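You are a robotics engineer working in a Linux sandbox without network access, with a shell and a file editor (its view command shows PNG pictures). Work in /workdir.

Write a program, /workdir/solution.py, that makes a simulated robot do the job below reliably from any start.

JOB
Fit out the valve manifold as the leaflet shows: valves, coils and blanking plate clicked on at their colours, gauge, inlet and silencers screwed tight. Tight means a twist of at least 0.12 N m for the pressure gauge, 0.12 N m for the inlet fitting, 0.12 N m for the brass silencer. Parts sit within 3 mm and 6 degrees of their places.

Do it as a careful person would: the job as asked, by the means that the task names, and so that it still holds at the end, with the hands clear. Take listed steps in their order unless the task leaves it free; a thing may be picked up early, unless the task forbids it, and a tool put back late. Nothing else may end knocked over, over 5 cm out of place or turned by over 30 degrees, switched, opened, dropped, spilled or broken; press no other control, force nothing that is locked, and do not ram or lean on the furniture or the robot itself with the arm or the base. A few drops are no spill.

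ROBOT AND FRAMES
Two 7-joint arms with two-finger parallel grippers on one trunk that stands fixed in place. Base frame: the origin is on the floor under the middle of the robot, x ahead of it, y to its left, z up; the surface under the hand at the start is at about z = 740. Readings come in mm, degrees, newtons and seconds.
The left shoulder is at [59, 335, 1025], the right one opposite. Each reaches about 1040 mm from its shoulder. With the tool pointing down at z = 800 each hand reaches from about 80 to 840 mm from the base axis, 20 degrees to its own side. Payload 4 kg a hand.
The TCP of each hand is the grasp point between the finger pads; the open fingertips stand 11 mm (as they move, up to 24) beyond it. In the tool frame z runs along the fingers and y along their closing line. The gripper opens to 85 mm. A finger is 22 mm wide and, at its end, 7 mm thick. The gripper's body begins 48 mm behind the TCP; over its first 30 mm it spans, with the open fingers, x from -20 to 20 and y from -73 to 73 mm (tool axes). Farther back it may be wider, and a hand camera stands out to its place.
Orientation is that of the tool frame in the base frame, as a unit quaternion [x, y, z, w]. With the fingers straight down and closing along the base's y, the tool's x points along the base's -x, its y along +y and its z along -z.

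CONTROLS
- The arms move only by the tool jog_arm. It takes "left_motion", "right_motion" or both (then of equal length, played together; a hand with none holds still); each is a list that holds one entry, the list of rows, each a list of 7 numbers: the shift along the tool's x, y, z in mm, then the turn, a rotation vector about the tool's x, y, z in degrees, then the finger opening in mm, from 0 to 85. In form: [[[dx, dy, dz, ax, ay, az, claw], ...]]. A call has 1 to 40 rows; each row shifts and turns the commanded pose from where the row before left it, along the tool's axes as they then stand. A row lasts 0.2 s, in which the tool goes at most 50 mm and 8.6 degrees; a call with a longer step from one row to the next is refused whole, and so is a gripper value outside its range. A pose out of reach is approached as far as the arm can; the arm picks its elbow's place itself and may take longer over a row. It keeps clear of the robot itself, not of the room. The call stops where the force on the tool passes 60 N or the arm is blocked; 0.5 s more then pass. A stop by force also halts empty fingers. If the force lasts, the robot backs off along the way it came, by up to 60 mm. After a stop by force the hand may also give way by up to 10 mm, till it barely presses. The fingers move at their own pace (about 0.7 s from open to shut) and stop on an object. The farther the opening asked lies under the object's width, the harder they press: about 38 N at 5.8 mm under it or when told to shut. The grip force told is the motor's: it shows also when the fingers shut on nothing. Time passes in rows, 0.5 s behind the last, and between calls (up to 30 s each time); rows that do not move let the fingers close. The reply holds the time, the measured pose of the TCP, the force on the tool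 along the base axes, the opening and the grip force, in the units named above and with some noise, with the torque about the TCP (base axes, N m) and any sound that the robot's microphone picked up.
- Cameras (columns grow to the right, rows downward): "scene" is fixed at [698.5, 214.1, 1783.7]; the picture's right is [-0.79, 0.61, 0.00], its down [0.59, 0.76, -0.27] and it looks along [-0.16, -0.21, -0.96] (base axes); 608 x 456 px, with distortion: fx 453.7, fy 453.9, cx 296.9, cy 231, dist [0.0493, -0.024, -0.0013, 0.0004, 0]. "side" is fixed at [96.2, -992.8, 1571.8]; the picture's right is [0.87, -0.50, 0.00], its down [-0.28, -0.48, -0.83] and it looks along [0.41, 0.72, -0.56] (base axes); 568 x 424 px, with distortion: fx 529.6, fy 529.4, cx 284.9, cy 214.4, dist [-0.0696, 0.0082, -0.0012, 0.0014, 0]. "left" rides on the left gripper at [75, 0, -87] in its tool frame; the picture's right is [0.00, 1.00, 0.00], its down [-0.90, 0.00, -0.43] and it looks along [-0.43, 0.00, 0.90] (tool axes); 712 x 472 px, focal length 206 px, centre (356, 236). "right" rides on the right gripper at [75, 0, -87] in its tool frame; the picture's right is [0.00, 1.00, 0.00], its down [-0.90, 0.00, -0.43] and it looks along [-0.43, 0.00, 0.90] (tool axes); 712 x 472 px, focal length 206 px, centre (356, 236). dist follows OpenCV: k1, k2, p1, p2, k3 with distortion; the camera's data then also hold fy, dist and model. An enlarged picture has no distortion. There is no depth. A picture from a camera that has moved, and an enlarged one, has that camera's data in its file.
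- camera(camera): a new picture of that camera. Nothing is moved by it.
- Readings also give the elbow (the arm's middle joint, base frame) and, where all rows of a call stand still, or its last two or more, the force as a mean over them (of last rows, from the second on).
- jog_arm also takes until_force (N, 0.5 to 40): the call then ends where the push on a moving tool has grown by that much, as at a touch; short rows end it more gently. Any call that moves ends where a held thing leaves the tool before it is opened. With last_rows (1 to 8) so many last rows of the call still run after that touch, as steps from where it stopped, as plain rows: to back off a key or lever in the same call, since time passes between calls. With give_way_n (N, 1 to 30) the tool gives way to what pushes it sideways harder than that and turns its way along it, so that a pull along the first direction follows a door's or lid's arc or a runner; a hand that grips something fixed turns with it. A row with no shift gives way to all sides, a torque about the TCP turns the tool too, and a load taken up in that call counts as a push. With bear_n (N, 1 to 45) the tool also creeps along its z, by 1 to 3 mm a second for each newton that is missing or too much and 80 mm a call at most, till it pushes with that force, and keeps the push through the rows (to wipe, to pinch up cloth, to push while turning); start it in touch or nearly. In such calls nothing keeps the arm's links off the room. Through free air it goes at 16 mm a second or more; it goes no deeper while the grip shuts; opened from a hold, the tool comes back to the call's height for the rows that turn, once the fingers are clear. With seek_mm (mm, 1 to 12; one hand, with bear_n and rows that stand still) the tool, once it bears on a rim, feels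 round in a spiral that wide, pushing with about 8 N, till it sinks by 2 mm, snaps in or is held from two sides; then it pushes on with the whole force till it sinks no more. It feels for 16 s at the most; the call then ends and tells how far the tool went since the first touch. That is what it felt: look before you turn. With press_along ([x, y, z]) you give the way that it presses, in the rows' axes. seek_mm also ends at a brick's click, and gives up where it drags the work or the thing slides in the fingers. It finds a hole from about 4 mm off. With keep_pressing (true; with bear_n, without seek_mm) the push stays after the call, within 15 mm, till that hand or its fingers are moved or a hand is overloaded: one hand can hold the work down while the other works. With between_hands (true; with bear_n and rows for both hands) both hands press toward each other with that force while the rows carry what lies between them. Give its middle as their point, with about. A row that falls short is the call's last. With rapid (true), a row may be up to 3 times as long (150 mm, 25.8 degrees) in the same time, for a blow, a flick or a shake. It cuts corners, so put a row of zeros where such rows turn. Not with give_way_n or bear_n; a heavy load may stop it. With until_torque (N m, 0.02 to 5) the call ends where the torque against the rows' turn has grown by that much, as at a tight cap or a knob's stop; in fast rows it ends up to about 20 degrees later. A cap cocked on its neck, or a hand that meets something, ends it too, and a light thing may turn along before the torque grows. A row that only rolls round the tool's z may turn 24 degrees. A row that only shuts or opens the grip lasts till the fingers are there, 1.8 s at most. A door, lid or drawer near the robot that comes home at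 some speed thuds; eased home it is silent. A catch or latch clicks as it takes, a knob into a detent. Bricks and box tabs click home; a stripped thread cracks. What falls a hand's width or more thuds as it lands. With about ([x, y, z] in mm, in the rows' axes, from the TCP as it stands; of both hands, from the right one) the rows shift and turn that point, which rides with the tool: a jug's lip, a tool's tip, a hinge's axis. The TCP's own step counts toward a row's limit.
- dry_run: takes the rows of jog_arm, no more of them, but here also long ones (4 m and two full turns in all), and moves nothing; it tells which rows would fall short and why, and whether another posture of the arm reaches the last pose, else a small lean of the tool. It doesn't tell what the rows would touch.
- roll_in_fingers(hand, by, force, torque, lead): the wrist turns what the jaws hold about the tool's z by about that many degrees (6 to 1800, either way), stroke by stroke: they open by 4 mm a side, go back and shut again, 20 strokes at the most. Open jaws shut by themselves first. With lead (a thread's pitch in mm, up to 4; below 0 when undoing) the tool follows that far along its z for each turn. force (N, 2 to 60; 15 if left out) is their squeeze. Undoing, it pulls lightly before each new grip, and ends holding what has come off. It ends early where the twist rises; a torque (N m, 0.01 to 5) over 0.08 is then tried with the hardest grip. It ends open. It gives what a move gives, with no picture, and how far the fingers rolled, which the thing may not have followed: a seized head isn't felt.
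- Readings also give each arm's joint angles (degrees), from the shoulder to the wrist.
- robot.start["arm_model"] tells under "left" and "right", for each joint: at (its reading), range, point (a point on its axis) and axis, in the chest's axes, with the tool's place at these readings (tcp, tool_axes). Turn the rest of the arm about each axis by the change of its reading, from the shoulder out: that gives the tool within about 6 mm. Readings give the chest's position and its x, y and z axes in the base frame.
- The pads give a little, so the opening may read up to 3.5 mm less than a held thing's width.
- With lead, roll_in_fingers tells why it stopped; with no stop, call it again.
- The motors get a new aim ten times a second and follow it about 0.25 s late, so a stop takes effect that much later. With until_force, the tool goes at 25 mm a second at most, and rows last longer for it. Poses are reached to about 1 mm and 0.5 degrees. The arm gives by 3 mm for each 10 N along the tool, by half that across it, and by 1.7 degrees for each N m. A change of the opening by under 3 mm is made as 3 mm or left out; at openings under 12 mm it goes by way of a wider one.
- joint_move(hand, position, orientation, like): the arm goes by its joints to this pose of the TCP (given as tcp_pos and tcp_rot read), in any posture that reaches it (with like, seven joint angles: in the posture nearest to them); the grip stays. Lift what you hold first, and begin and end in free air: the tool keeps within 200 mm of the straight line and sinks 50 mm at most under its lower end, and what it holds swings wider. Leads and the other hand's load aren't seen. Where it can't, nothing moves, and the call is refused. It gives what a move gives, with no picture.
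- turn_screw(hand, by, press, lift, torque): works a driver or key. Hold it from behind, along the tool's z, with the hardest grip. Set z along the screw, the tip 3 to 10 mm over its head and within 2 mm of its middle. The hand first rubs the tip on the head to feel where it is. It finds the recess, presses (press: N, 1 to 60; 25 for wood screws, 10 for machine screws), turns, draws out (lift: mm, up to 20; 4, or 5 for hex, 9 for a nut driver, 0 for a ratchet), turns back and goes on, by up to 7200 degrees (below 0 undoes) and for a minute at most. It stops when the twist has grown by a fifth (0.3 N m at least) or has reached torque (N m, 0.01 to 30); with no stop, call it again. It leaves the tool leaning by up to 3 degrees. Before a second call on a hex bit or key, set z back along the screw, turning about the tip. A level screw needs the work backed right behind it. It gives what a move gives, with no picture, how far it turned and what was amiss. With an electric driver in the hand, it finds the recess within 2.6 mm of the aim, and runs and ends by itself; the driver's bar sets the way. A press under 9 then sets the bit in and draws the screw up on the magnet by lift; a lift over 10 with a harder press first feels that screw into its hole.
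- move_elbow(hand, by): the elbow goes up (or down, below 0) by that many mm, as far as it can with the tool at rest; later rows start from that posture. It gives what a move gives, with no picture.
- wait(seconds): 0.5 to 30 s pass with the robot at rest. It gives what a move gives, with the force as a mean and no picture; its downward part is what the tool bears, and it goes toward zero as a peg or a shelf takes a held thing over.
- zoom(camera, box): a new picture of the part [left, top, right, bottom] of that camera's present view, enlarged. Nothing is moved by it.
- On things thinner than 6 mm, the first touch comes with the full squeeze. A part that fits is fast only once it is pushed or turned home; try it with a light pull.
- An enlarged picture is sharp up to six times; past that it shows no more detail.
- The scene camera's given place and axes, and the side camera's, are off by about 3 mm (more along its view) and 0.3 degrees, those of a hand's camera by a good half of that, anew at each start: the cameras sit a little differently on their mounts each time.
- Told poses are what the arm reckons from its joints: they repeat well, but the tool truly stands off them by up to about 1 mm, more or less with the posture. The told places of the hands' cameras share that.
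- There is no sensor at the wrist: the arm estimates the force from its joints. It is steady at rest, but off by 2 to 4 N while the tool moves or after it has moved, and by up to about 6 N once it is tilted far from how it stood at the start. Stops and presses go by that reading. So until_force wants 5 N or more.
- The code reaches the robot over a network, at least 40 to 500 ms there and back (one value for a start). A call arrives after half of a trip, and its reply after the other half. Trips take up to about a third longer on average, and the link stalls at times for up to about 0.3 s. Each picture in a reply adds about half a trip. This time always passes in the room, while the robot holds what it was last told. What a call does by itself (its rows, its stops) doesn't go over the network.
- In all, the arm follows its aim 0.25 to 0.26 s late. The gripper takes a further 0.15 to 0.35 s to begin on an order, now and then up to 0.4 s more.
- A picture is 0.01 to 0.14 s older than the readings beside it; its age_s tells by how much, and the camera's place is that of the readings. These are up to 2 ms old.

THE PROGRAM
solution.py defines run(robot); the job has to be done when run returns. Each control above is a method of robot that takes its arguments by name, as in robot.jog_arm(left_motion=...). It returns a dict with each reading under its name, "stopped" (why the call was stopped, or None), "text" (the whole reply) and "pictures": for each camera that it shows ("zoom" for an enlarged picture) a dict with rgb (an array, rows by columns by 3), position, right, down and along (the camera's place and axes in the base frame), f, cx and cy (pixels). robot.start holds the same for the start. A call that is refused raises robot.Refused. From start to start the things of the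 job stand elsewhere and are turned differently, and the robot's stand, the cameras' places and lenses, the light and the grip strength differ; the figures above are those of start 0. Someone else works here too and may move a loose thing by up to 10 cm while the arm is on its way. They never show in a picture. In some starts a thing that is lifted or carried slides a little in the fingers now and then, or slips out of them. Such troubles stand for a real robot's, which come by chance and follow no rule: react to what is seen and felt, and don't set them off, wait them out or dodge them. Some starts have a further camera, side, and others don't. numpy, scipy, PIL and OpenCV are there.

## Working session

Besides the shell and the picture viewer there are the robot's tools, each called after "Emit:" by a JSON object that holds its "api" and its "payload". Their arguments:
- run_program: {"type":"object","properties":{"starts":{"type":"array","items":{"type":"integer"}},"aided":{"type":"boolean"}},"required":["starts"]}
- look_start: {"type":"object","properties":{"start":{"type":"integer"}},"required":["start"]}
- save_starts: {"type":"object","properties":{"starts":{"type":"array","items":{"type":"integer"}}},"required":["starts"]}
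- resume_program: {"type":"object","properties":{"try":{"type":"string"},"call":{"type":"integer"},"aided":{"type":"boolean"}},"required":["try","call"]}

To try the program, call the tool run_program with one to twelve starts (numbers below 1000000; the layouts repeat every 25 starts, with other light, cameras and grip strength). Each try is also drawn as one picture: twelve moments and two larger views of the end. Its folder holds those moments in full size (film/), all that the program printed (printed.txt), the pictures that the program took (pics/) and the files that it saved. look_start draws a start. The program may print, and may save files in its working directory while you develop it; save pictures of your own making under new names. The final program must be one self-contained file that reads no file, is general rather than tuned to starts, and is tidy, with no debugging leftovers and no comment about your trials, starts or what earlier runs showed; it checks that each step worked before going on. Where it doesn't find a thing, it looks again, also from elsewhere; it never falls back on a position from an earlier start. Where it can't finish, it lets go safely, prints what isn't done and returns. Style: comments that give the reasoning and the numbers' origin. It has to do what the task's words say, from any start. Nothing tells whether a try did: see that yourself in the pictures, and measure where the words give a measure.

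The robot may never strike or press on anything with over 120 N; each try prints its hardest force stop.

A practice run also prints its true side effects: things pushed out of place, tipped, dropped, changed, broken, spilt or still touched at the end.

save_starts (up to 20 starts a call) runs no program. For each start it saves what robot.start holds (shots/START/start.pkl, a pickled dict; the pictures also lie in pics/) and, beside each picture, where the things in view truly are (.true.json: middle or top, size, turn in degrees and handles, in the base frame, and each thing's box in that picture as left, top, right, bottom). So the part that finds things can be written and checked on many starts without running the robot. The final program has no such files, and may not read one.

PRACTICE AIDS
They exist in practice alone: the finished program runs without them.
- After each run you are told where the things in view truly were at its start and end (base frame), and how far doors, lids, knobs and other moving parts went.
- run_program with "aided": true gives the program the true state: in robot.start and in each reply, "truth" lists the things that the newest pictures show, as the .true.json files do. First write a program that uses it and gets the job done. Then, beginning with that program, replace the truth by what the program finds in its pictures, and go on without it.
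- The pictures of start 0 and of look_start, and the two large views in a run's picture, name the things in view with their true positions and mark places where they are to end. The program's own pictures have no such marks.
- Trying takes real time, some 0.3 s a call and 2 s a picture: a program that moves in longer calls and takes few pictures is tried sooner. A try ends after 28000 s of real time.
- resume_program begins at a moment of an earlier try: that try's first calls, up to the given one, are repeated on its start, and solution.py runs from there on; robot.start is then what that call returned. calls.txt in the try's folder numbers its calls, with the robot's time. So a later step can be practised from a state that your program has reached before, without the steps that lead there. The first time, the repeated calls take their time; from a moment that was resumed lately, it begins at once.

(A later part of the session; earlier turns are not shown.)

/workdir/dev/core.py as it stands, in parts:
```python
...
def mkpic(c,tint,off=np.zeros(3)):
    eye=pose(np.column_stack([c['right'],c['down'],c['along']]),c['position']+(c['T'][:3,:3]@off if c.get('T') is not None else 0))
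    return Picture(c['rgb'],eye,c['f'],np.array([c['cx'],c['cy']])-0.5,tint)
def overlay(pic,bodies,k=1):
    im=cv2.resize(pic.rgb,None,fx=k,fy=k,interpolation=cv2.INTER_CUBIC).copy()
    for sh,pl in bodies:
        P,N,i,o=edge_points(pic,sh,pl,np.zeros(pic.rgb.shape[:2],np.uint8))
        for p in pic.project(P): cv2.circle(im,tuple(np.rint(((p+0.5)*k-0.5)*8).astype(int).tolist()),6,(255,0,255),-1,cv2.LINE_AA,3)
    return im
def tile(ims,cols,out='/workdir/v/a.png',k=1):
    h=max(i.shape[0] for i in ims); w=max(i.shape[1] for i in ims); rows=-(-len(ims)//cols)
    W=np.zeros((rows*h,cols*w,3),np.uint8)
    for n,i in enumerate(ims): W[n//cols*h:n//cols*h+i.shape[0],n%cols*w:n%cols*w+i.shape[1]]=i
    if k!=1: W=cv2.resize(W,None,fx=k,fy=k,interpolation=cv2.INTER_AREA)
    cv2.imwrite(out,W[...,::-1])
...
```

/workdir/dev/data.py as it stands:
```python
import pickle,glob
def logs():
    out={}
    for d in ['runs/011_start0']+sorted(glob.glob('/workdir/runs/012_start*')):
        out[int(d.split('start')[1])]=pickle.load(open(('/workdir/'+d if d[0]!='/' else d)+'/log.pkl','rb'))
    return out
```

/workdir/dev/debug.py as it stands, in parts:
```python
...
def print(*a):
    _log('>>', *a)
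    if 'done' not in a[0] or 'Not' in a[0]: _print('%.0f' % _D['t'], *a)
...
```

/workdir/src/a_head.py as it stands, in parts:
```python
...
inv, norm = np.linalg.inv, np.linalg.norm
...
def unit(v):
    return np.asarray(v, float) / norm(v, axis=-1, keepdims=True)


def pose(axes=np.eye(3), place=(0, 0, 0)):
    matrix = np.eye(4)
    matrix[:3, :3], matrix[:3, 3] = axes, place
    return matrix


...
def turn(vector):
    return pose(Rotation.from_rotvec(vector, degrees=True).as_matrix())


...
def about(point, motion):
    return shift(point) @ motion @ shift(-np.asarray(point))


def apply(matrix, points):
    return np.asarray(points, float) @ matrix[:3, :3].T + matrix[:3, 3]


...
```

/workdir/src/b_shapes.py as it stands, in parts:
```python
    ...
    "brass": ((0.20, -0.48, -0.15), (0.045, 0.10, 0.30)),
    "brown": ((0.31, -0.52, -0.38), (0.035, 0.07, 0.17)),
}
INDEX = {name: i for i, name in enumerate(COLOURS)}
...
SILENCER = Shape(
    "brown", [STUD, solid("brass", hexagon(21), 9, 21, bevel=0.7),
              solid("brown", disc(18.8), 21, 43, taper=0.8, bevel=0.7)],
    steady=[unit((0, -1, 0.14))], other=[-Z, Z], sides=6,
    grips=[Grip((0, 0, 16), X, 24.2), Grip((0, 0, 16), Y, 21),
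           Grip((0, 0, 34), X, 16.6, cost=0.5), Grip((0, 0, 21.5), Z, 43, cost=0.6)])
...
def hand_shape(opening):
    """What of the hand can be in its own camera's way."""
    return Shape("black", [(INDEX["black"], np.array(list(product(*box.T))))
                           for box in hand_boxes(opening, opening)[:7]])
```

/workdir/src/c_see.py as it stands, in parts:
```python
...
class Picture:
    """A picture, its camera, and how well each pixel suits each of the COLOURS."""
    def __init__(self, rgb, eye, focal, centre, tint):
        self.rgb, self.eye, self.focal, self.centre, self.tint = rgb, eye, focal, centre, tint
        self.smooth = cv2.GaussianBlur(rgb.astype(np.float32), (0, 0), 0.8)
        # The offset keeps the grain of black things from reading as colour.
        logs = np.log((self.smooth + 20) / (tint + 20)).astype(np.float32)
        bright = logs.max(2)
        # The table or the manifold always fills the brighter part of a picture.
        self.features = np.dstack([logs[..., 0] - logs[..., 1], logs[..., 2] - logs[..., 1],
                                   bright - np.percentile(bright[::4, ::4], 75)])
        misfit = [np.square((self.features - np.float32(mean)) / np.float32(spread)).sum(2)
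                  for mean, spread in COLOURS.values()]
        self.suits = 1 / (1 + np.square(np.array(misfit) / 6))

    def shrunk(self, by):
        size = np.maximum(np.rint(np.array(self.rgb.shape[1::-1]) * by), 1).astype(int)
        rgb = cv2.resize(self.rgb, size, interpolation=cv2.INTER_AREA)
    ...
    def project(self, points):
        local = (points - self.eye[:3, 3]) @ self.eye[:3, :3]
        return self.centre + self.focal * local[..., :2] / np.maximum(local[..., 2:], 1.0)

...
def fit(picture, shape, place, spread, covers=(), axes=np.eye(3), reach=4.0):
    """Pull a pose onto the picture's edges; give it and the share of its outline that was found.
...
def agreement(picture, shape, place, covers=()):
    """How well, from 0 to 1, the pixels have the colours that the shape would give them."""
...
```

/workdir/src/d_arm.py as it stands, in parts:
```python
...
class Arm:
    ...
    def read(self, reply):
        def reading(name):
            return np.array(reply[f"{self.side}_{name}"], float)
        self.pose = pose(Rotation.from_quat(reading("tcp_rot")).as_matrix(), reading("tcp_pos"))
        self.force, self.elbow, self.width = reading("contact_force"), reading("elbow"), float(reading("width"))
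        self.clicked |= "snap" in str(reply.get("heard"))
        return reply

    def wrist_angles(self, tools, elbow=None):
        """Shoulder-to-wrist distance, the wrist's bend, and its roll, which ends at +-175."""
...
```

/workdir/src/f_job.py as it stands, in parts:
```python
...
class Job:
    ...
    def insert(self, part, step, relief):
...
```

```bash
cd /workdir; cat > dev/t6.py <<'EOF'
import sys; sys.path.insert(0,'/workdir/dev')
from core import *
import pickle
class R: start=pickle.load(open('/workdir/shots/0/start.pkl','rb'))
for s in ('left','right'):
    a=Arm(R,s); print(s,a.wrist_angles(a.pose,a.elbow),a.wrist_angles(a.pose),a.wrist_angles(a.pose@turn(Z*10),a.elbow),R.start[s+'_joint angles'])
    m=R.start['arm_model'][s]; print({k:np.array(v) for k,v in m.items()})
EOF
python dev/t6.py; python dev/lg.py 014 0 1400 2 | grep ' J \[' | awk '{printf "%s %s ", $1,$5; for(i=7;i<=9;i++) printf "%d ", gensub(/[][]/,"","g",$i); sub(/.* J /,""); print}' | awk 'NR%1==0' | grep -v '^$' | awk '$2=="l"' | sed -n 14,60p; grep -h joint_move runs/0*/calls.txt | head -3; cat runs/014_start1/calls.txt | head -5
```

```text
left (array(571.13), np.float64(79.55609631629402), np.float64(-146.54292480823386)) (array(571.13), np.float64(79.35565234596721), np.float64(-146.794285249103)) (array(571.13), np.float64(79.55609631629402), np.float64(-156.54292480823383)) [-5.5, 28.2, -38.1, 78.6, 17.3, 79.1, 147.6]
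{'at': array([ -5.53,  28.21, -38.05,  78.55,  17.25,  79.05, 147.62]), 'range': array([[-175.,  175.],
       [-126.,  126.],
       [-175.,  175.],
       [   2.,  145.],
       [-175.,  175.],
       [-117.,  117.],
       [-175.,  175.]]), 'point': array([[  60. ,  330. , -128.4],
       [  59.5,  335.3,    0. ],
       [ 157.9,  351.3,  185.4],
       [ 253.9,  355.5,  372.6],
       [ 423.6,  240.4,  334.9],
       [ 511.3,  184.5,  314.8],
       [ 511.2,  184.3,  147.3]]), 'axis': array([[ 0.  ,  0.  , -1.  ],
       [-0.1 ,  1.  ,  0.  ],
       [ 0.47,  0.05,  0.88],
       [ 0.46,  0.84, -0.29],
       [ 0.83, -0.53, -0.19],
       [ 0.54,  0.84, -0.  ],
       [-0.  , -0.  , -1.  ]]), 'slides': array([False, False, False, False, False, False, False]), 'tcp': array([511.2, 184.3,   5.3]), 'tool_axes': array([[-1.,  0.,  0.],
       [ 0.,  1., -0.],
       [-0., -0., -1.]])}
right (array(564.55), np.float64(82.29339355654493), np.float64(143.68450305905804)) (array(564.55), np.float64(80.48232531933095), np.float64(148.68101881137986)) (array(564.55), np.float64(82.29339355654493), np.float64(133.68450305905807)) [-16.9, 29.1, -52.3, 80.1, 22.9, 81.8, 144.9]
{'at': array([-16.88,  29.08, -52.33,  80.07,  22.88,  81.78, 144.87]), 'range': array([[-175.,  175.],
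       [-126.,  126.],
       [-175.,  175.],
       [   2.,  145.],
       [-175.,  175.],
       [-117.,  117.],
       [-175.,  175.]]), 'point': array([[  60. , -330. , -128.4],
       [  58.4, -335.1,    0. ],
       [ 154.4, -370.9,  183.9],
       [ 249.2, -395.6,  370.2],
       [ 414.9, -272. ,  343.1],
       [ 500.6, -211.6,  328. ],
       [ 500.7, -211.4,  160.6]]), 'axis': array([[ 0.  ,  0.  ,  1.  ],
       [ 0.29,  0.96,  0.  ],
       [-0.47,  0.14, -0.87],
       [-0.48,  0.79,  0.38],
       [-0.81, -0.57,  0.14],
       [-0.57,  0.82, -0.  ],
       [-0.  , -0.  ,  1.  ]]), 'slides': array([False, False, False, False, False, False, False]), 'tcp': array([ 500.8, -211.3,   18.5]), 'tool_axes': array([[-1.,  0., -0.],
       [ 0.,  1.,  0.],
       [ 0.,  0., -1.]])}
188 l 462 213 838 [68 62 45 89 7 70 -123]
194 l 400 480 1060 [35 22 83 95 -22 83 -165]
238 l 410 187 839 [47 47 3 95 28 74 21]
247 l 0 409 180 [48 57 3 93 30 69 23]
253 l 596 -151 844 [6 74 -46 55 -11 53 92]
256 l 0 598 -151 [6 76 -46 55 -11 51 93]
268 l 596 -151 838 [9 70 -41 55 -9 52 87]
272 l 402 481 1062 [-60 14 -45 92 10 78 158]
281 l 444 -194 845 [48 52 -14 64 15 58 -21]
290 l 0 441 -195 [49 57 -12 67 16 50 -24]
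294 l 538 -165 856 [40 57 -16 51 16 66 -9]
296 l 0 539 -167 [40 59 -16 53 16 62 -9]
312 l 539 -167 842 [39 57 -16 56 15 60 -9]
320 l 403 479 1062 [28 14 66 95 -13 79 -175]
461 l 449 60 848 [104 84 102 123 -85 60 -169]
467 l 448 61 849 [104 84 102 123 -85 60 -169]
471 l 0 448 62 [104 93 93 124 -97 57 -169]
484 l 576 148 850 [-26 83 -74 58 -158 -84 -82]
486 l 0 575 148 [-26 86 -76 58 -154 -83 -82]
496 l 575 150 838 [-26 85 -76 59 -155 -84 -83]
499 l 567 135 846 [-9 60 -65 80 -125 -74 -89]
505 l 0 566 134 [-9 63 -62 83 -122 -69 -90]
598 l 566 134 844 [-4 54 -50 81 -136 -66 39]
604 l 590 259 1119 [-7 36 -36 48 -160 -101 -23]
652 l 575 392 845 [-23 44 -27 87 -158 -56 -89]
659 l 0 576 392 [-22 49 -26 89 -154 -48 -87]
673 l 567 74 867 [-3 66 -77 73 -116 -85 114]
675 l 0 567 74 [-4 69 -76 75 -114 -83 112]
690 l 567 74 855 [-4 68 -76 74 -116 -84 114]
692 l 567 75 846 [-3 66 -72 75 -118 -80 84]
698 l 567 73 846 [-2 64 -67 74 -122 -78 57]
700 l 0 566 74 [-2 67 -66 76 -120 -75 55]
806 l 567 75 854 [3 55 -49 74 -140 -70 18]
814 l 691 18 848 [8 62 -37 51 -156 -63 -141]
822 l 0 690 19 [8 68 -35 56 -154 -53 -142]
829 l 424 -207 849 [30 61 -47 61 -150 -64 -128]
835 l 0 426 -208 [30 67 -44 65 -147 -54 -129]
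838 l 425 -209 807 [30 64 -46 64 -149 -58 -128]
842 l 400 481 1059 [-78 29 -83 92 -151 -84 -42]
891 l 567 9 867 [9 60 -58 65 -131 -78 -61]
899 l 0 568 9 [9 63 -57 67 -129 -74 -62]
909 l 567 9 867 [9 60 -58 65 -131 -78 -61]
916 l 401 481 1060 [-77 29 -82 92 -152 -85 -42]
990 l 567 -31 868 [15 62 -56 58 -132 -80 -61]
997 l 0 567 -30 [14 65 -55 61 -130 -75 -62]
1007 l 568 -29 866 [15 63 -57 58 -131 -81 -61]
1013 l 670 143 868 [-27 67 -65 74 -153 -50 -120]
2 5.5 s joint_move
1 3.3 s joint_move
2 16.3 s joint_move
1 0.1 s dry_run
2 1.9 s jog_arm
3 1.9 s dry_run
4 3.7 s jog_arm
5 3.8 s zoom
```

```bash
cd /workdir; python - <<'EOF'
s=open('src/c_see.py').read()
s=s.replace("""        self.suits = 1 / (1 + np.square(np.array(misfit) / 6))
""","""        self.suits = 1 / (1 + np.square(np.array(misfit) / 6))
        # Brass in the shade is as brown as a silencer's cone.
        self.suits[INDEX["brass"]] = self.suits[[INDEX["brass"], INDEX["brown"]]].max(0)
""")
open('src/c_see.py','w').write(s)
EOF
cat >> dev/core.py <<'EOF'
def loadpics(run):
    import pickle
    P=pickle.load(open(glob.glob('/workdir/runs/%s*/pics.pkl'%run)[0],'rb')); out={}
    for p in P: out[p['call']]=p
    return out
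def topic(p): return Picture(cv2.imdecode(p['png'],1),p['eye'],p['focal'],p['centre'],p['tint'])
EOF
cat > dev/t7.py <<'EOF'
import sys; sys.path.insert(0,'/workdir/dev')
from core import *
P=loadpics('014'); ims=[]
for call,t,z,x in [(67,[-9.2,-.2,34.8],[72,1,-69],[-1,100,1]),(77,[-8.8,-.1,34.5],[74,1,-67],[-1,100,1]),(88,[-8.4,.1,34.6],[76,1,-65],[-1,100,1]),(174,[-8.5,.4,35.4],[72,-1,-69],[1,100,0]),(240,[-3.5,.2,34.1],[16,2,-99],[0,-100,-2])]:
    p=P[call]; pic=topic(p); z=unit(z); x=unit(x-z*(z@x)); held=pose(np.c_[x,np.cross(z,x),z],t); T=p['tool']; covers=[(hand_shape(p['width']),T)]
    tr=[t for t in p['truth'] if 'silencer' in t['name']]; 
    best=None
    for piv in (0,10,-10):
        pl,q=fit(pic,SILENCER,T@about(Z*10,turn(Y*piv))@held,(4,0.5,4,2,15,2),covers,T[:3,:3],5); m=apply(pl,SILENCER.middle); t=min(tr,key=lambda t:norm(t['centre']-m))
        sc=q+agreement(pic,SILENCER,pl,covers)
        print(call,piv,'q %.2f s %.2f'%(q,sc),'z',pl[:3,2]*100,'tilt %.1f'%np.degrees(np.arccos(pl[2,2])),t['tilt'],'err',m-t['centre'])
        if best is None or sc>best[0]: best=sc,pl
    ims.append(overlay(pic,[(SILENCER,best[1])])[20:320,200:520])
tile(ims,5)
EOF
python dev/t7.py
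```

```text
67 0 q 0.58 s 1.24 z [-10.09  -3.79  99.42] tilt 6.2 0 err [1.63 0.56 0.93]
67 10 q 0.58 s 1.24 z [-10.64  -4.16  99.35] tilt 6.6 0 err [1.35 0.51 1.73]
67 -10 q 0.59 s 1.25 z [-10.04  -3.16  99.44] tilt 6.0 0 err [1.96 0.55 0.22]
77 0 q 0.59 s 1.30 z [ 2.63  1.87 99.95] tilt 1.9 10 err [ 2.72 -0.05  0.51]
77 10 q 0.59 s 1.30 z [ 1.99  1.79 99.96] tilt 1.5 10 err [ 2.59 -0.11  1.16]
77 -10 q 0.59 s 1.31 z [ 3.21  2.   99.93] tilt 2.2 10 err [ 2.83 -0.02 -0.04]
88 0 q 0.57 s 1.32 z [ 2.71  1.97 99.94] tilt 1.9 12 err [2.87 0.11 0.31]
88 10 q 0.57 s 1.31 z [ 2.01  1.79 99.96] tilt 1.5 12 err [2.73 0.07 0.94]
88 -10 q 0.63 s 1.31 z [17.66  6.65 98.2 ] tilt 10.9 12 err [ 0.22 -0.72  0.67]
174 0 q 0.56 s 1.19 z [ 3.14 10.73 99.37] tilt 6.4 1 err [-0.5  -2.73  0.51]
174 10 q 0.56 s 1.19 z [ 3.19 11.31 99.31] tilt 6.7 1 err [-0.45 -2.59  1.01]
174 -10 q 0.56 s 1.20 z [ 2.87 10.31 99.43] tilt 6.1 1 err [-0.51 -2.92 -0.05]
240 0 q 0.43 s 1.01 z [ 1.97 -3.34 99.92] tilt 2.2 0 err [ 0.46 -0.91  0.74]
240 10 q 0.41 s 1.00 z [ 1.49 -2.93 99.95] tilt 1.9 0 err [ 0.33 -0.76  0.39]
240 -10 q 0.43 s 1.01 z [ 2.07 -3.52 99.92] tilt 2.3 0 err [ 0.52 -0.96  0.87]
```

View /workdir/v/a.png

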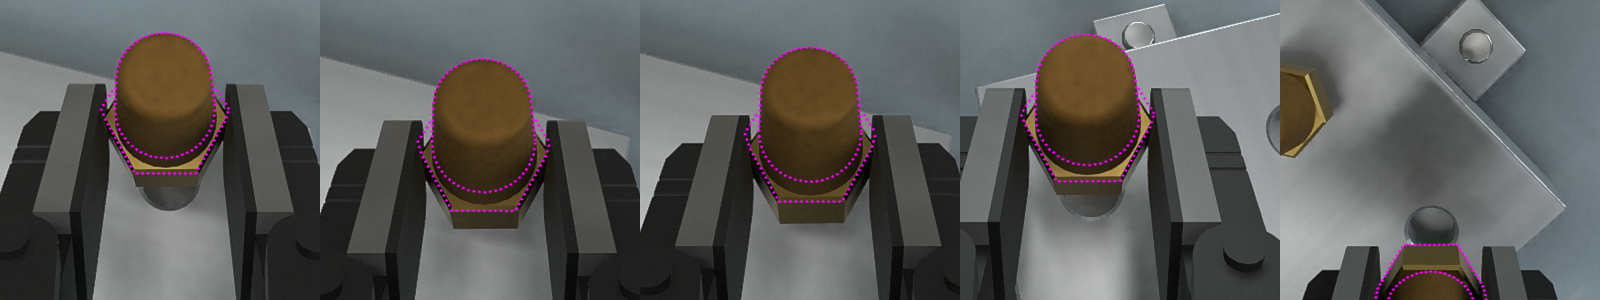

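```bash
cd /workdir; cat > dev/t8.py <<'EOF'
import sys; sys.path.insert(0,'/workdir/dev')
from core import *
P=loadpics('014')
for call,pts in [(67,[(365,200),(315,160),(365,100),(365,165),(335,185)]),(77,[(365,240),(320,200)]),(174,[(330,208),(290,160)]),(148,[(355,220),(290,200),(425,190),(355,130),(355,80),(355,320)])]:
    pic=topic(P[call])
    for x,y in pts: print(call,(x,y),pic.rgb[y-1:y+2,x-1:x+2].mean((0,1)),pic.features[y-1:y+2,x-1:x+2].mean((0,1)),{k:round(float(pic.suits[i,y,x]),2) for k,i in INDEX.items() if pic.suits[i,y,x]>0.1})
print(pic.tint)
EOF
python dev/t8.py
```

```text
67 (365, 200) [64.89 58.78 43.11] [ 0.15 -0.26 -0.54] {'brass': 0.37}
67 (315, 160) [16.11 11.89  6.89] [ 0.2  -0.24 -1.23] {}
67 (365, 100) [112.67  83.56  41.22] [ 0.33 -0.56 -0.1 ] {'yellow': 0.27, 'brass': 0.75, 'brown': 0.75}
67 (365, 165) [55.11 43.   23.78] [ 0.26 -0.4  -0.66] {'yellow': 0.11, 'brass': 0.57, 'brown': 0.35}
67 (335, 185) [167.67 139.11  75.11] [ 0.24 -0.54  0.25] {'yellow': 0.41, 'brass': 0.77, 'brown': 0.11}
77 (365, 240) [52.67 47.11 31.78] [ 0.16 -0.3  -0.65] {'brass': 0.42}
77 (320, 200) [33.67 24.22  6.89] [ 0.27 -0.49 -0.89] {'brass': 0.24, 'brown': 0.18}
174 (330, 208) [60.   54.11 39.11] [ 0.16 -0.26 -0.59] {'brass': 0.37}
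174 (290, 160) [30.11 21.78  9.22] [ 0.27 -0.38 -1.05] {'brass': 0.21}
148 (355, 220) [90.78 74.78 38.  ] [ 0.24 -0.49 -0.23] {'yellow': 0.28, 'brass': 0.99, 'brown': 0.52}
148 (290, 200) [86.67 80.89 51.89] [ 0.13 -0.34 -0.27] {'brass': 0.68}
148 (425, 190) [89.22 79.89 50.78] [ 0.17 -0.35 -0.25] {'brass': 0.87}
148 (355, 130) [81.   65.44 31.56] [ 0.25 -0.51 -0.32] {'yellow': 0.27, 'brass': 0.94, 'brown': 0.76}
148 (355, 80) [96.89 89.56 60.67] [ 0.14 -0.31 -0.18] {'brass': 0.64}
148 (355, 320) [80.   59.56 30.11] [ 0.31 -0.47 -0.33] {'yellow': 0.19, 'brass': 0.99, 'brown': 0.99}
[126. 138. 139.]
```

```bash
cd /workdir; python - <<'EOF'
s=open('src/c_see.py').read()
s=s.replace("""        # Brass in the shade is as brown as a silencer's cone.
        self.suits[INDEX["brass"]] = self.suits[[INDEX["brass"], INDEX["brown"]]].max(0)
""","""        self.suits[INDEX["brass"]] = self.suits[[INDEX["brass"], INDEX["shaded brass"]]].max(0)
""")
open('src/c_see.py','w').write(s)
s=open('src/b_shapes.py').read()
s=s.replace("""    "brown": (""","""    "shaded brass": ((0.18, -0.30, -0.68), (0.05, 0.08, 0.33)),
    "brown": (""")
open('src/b_shapes.py','w').write(s)
EOF
python dev/t7.py
```

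```text
67 0 q 0.63 s 1.31 z [-2.15 -0.35 99.98] tilt 1.2 0 err [ 0.11 -0.1   0.95]
67 10 q 0.62 s 1.30 z [-2.44 -0.51 99.97] tilt 1.4 0 err [ 0.01 -0.12  1.27]
67 -10 q 0.63 s 1.32 z [-1.74 -0.23 99.98] tilt 1.0 0 err [ 0.2  -0.07  0.61]
77 0 q 0.68 s 1.42 z [13.9   5.65 98.87] tilt 8.6 10 err [ 0.51 -0.79  1.19]
77 10 q 0.67 s 1.41 z [13.39  5.51 98.95] tilt 8.3 10 err [ 0.42 -0.81  1.63]
77 -10 q 0.68 s 1.42 z [14.22  5.79 98.81] tilt 8.8 10 err [ 0.57 -0.78  0.9 ]
88 0 q 0.71 s 1.48 z [17.02  6.48 98.33] tilt 10.5 12 err [ 0.16 -0.74  1.05]
88 10 q 0.72 s 1.49 z [16.5   6.3  98.43] tilt 10.2 12 err [ 0.08 -0.75  1.44]
88 -10 q 0.72 s 1.49 z [17.49  6.63 98.23] tilt 10.8 12 err [ 0.24 -0.72  0.68]
174 0 q 0.61 s 1.26 z [ 1.33  2.24 99.97] tilt 1.5 1 err [-0.13 -1.03  0.67]
174 10 q 0.61 s 1.26 z [ 1.41  2.68 99.95] tilt 1.7 1 err [-0.1  -0.92  1.05]
174 -10 q 0.60 s 1.26 z [ 1.25  1.88 99.97] tilt 1.3 1 err [-0.16 -1.14  0.32]
240 0 q 0.48 s 1.12 z [ 2.01 -3.21 99.93] tilt 2.2 0 err [ 0.42 -0.89  0.67]
240 10 q 0.48 s 1.12 z [ 1.83 -3.04 99.94] tilt 2.0 0 err [ 0.37 -0.84  0.54]
240 -10 q 0.48 s 1.12 z [ 2.09 -3.3  99.92] tilt 2.2 0 err [ 0.44 -0.91  0.73]
```

View /workdir/v/a.png

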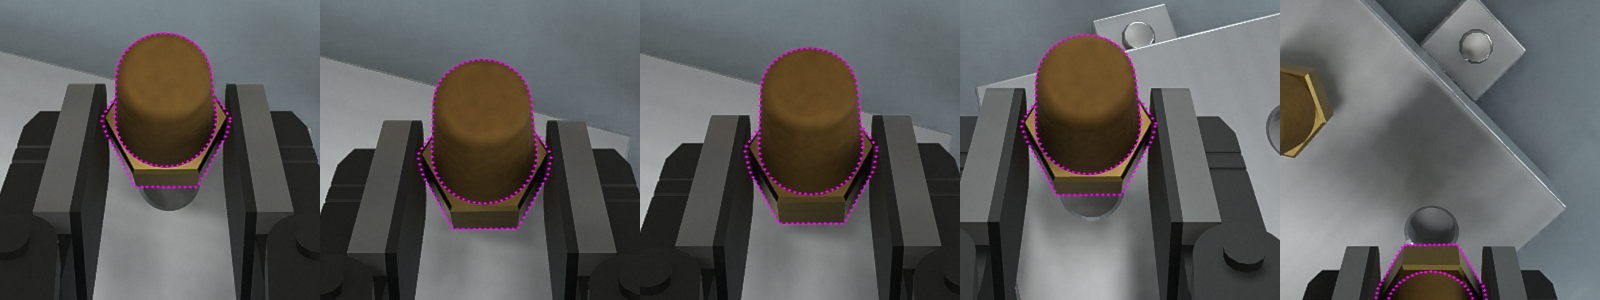

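```bash
cd /workdir; cat > dev/t9.py <<'EOF'
import sys; sys.path.insert(0,'/workdir/dev')
from core import *
from data import logs
import pickle
L=logs(); F=pickle.load(open('/workdir/v/fits.pkl','rb'))
ims=[]
for m,k,pl,*r in F:
    if 'silencer' in k and m in (0,8):
        print(m,k,apply(pl,SILENCER.middle),pl[:3,2],pl[:3,0],pl[:3,1],'low',apply(pl,SILENCER.corners)[:,2].min())
        c=L[m][k]; pic=mkpic(c,np.array([126.,138,139])); p=pic.project(apply(pl,SILENCER.middle)).astype(int)
        ims.append(pic.rgb)
tile(ims,2)
EOF
python dev/t9.py
```

```text
0 part8_brass silencer [604.03 149.39 750.3 ] [ 0.96  0.23 -0.14] [-0.24  0.97  0.  ] [0.13 0.03 0.99] low 739.9722141032387
0 part9_brass silencer [563.15 296.87 750.27] [ 0.91 -0.39 -0.14] [0.39 0.92 0.  ] [ 0.13 -0.05  0.99] low 739.9343948927334
8 part9_brass silencer [374.07 162.19 750.2 ] [-0.33  0.93 -0.14] [-0.94 -0.33  0.  ] [-0.05  0.13  0.99] low 739.8646451940393
8 part10_brass silencer [518.81 206.4  750.27] [-0.1  -0.99 -0.14] [ 0.99 -0.1  -0.  ] [-0.01 -0.14  0.99] low 739.9387931220066
```

View /workdir/v/a.png

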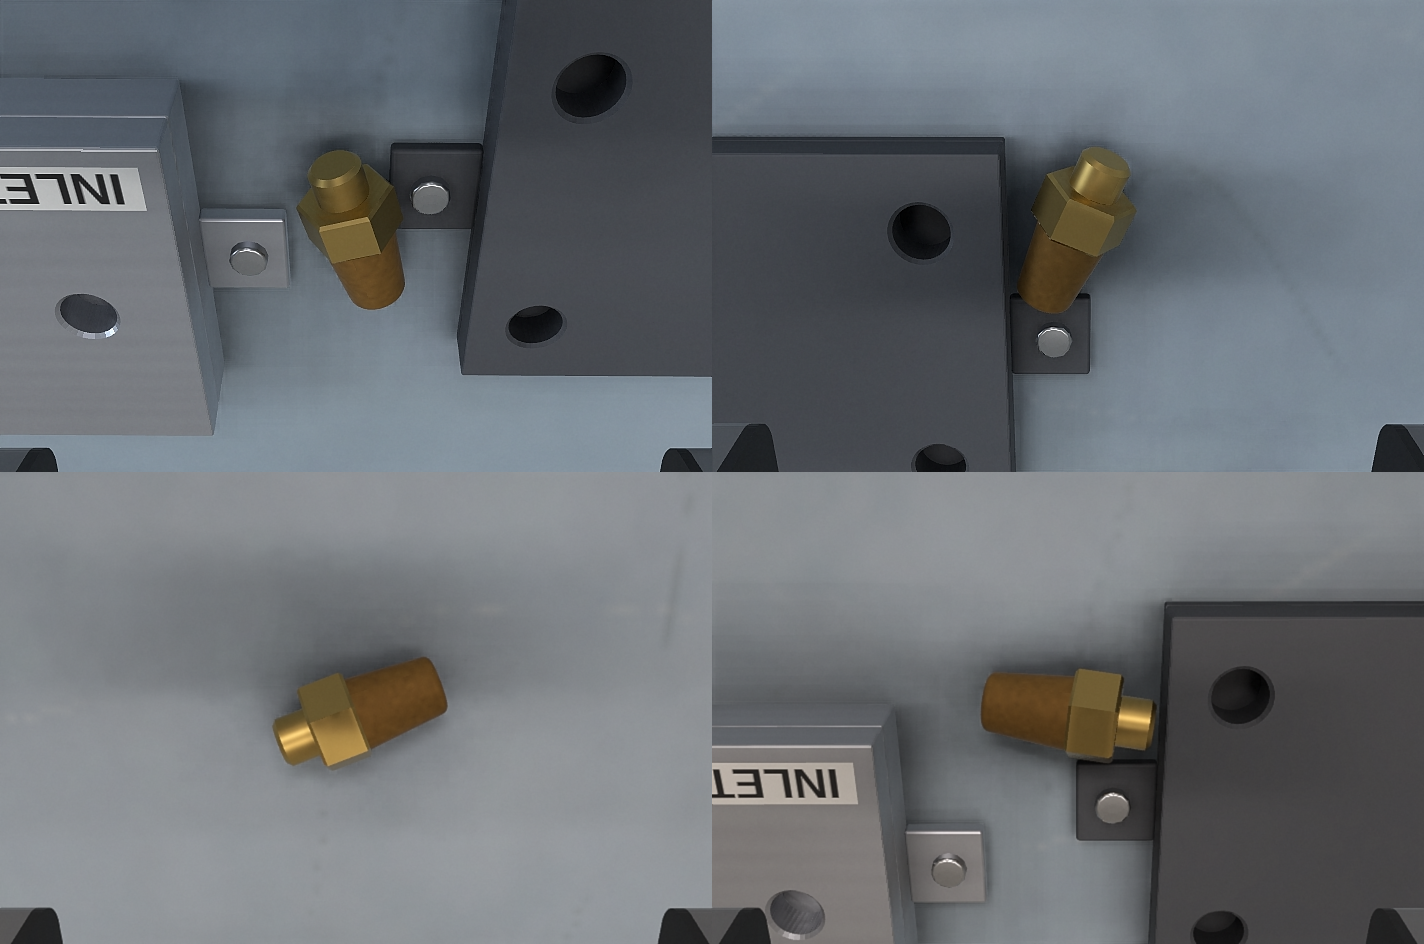

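```bash
cd /workdir; cat > dev/t10.py <<'EOF'
import sys; sys.path.insert(0,'/workdir/dev')
from core import *
P=loadpics('014'); ims=[]
for call in (5,6):
    pic=topic(P[call]); im=pic.rgb.copy()
    white = np.uint8(pic.suits[INDEX["white"]] > pic.suits[INDEX["table"]] + 0.05)
    m=cv2.morphologyEx(white, cv2.MORPH_OPEN, np.ones((3, 81), np.uint8))
    im[m>0]=im[m>0]*[1,0.6,1]
    for x,c in ((567+208,(255,0,0)),(567+235,(0,255,0))):
        for y in range(-250,250,10):
            p=pic.project(np.array([x,y,740.])); cv2.circle(im,tuple(p.astype(int).tolist()),1,c,-1)
    ims.append(im)
tile(ims,2)
EOF
python dev/t10.py
```

```text
(no output)
```

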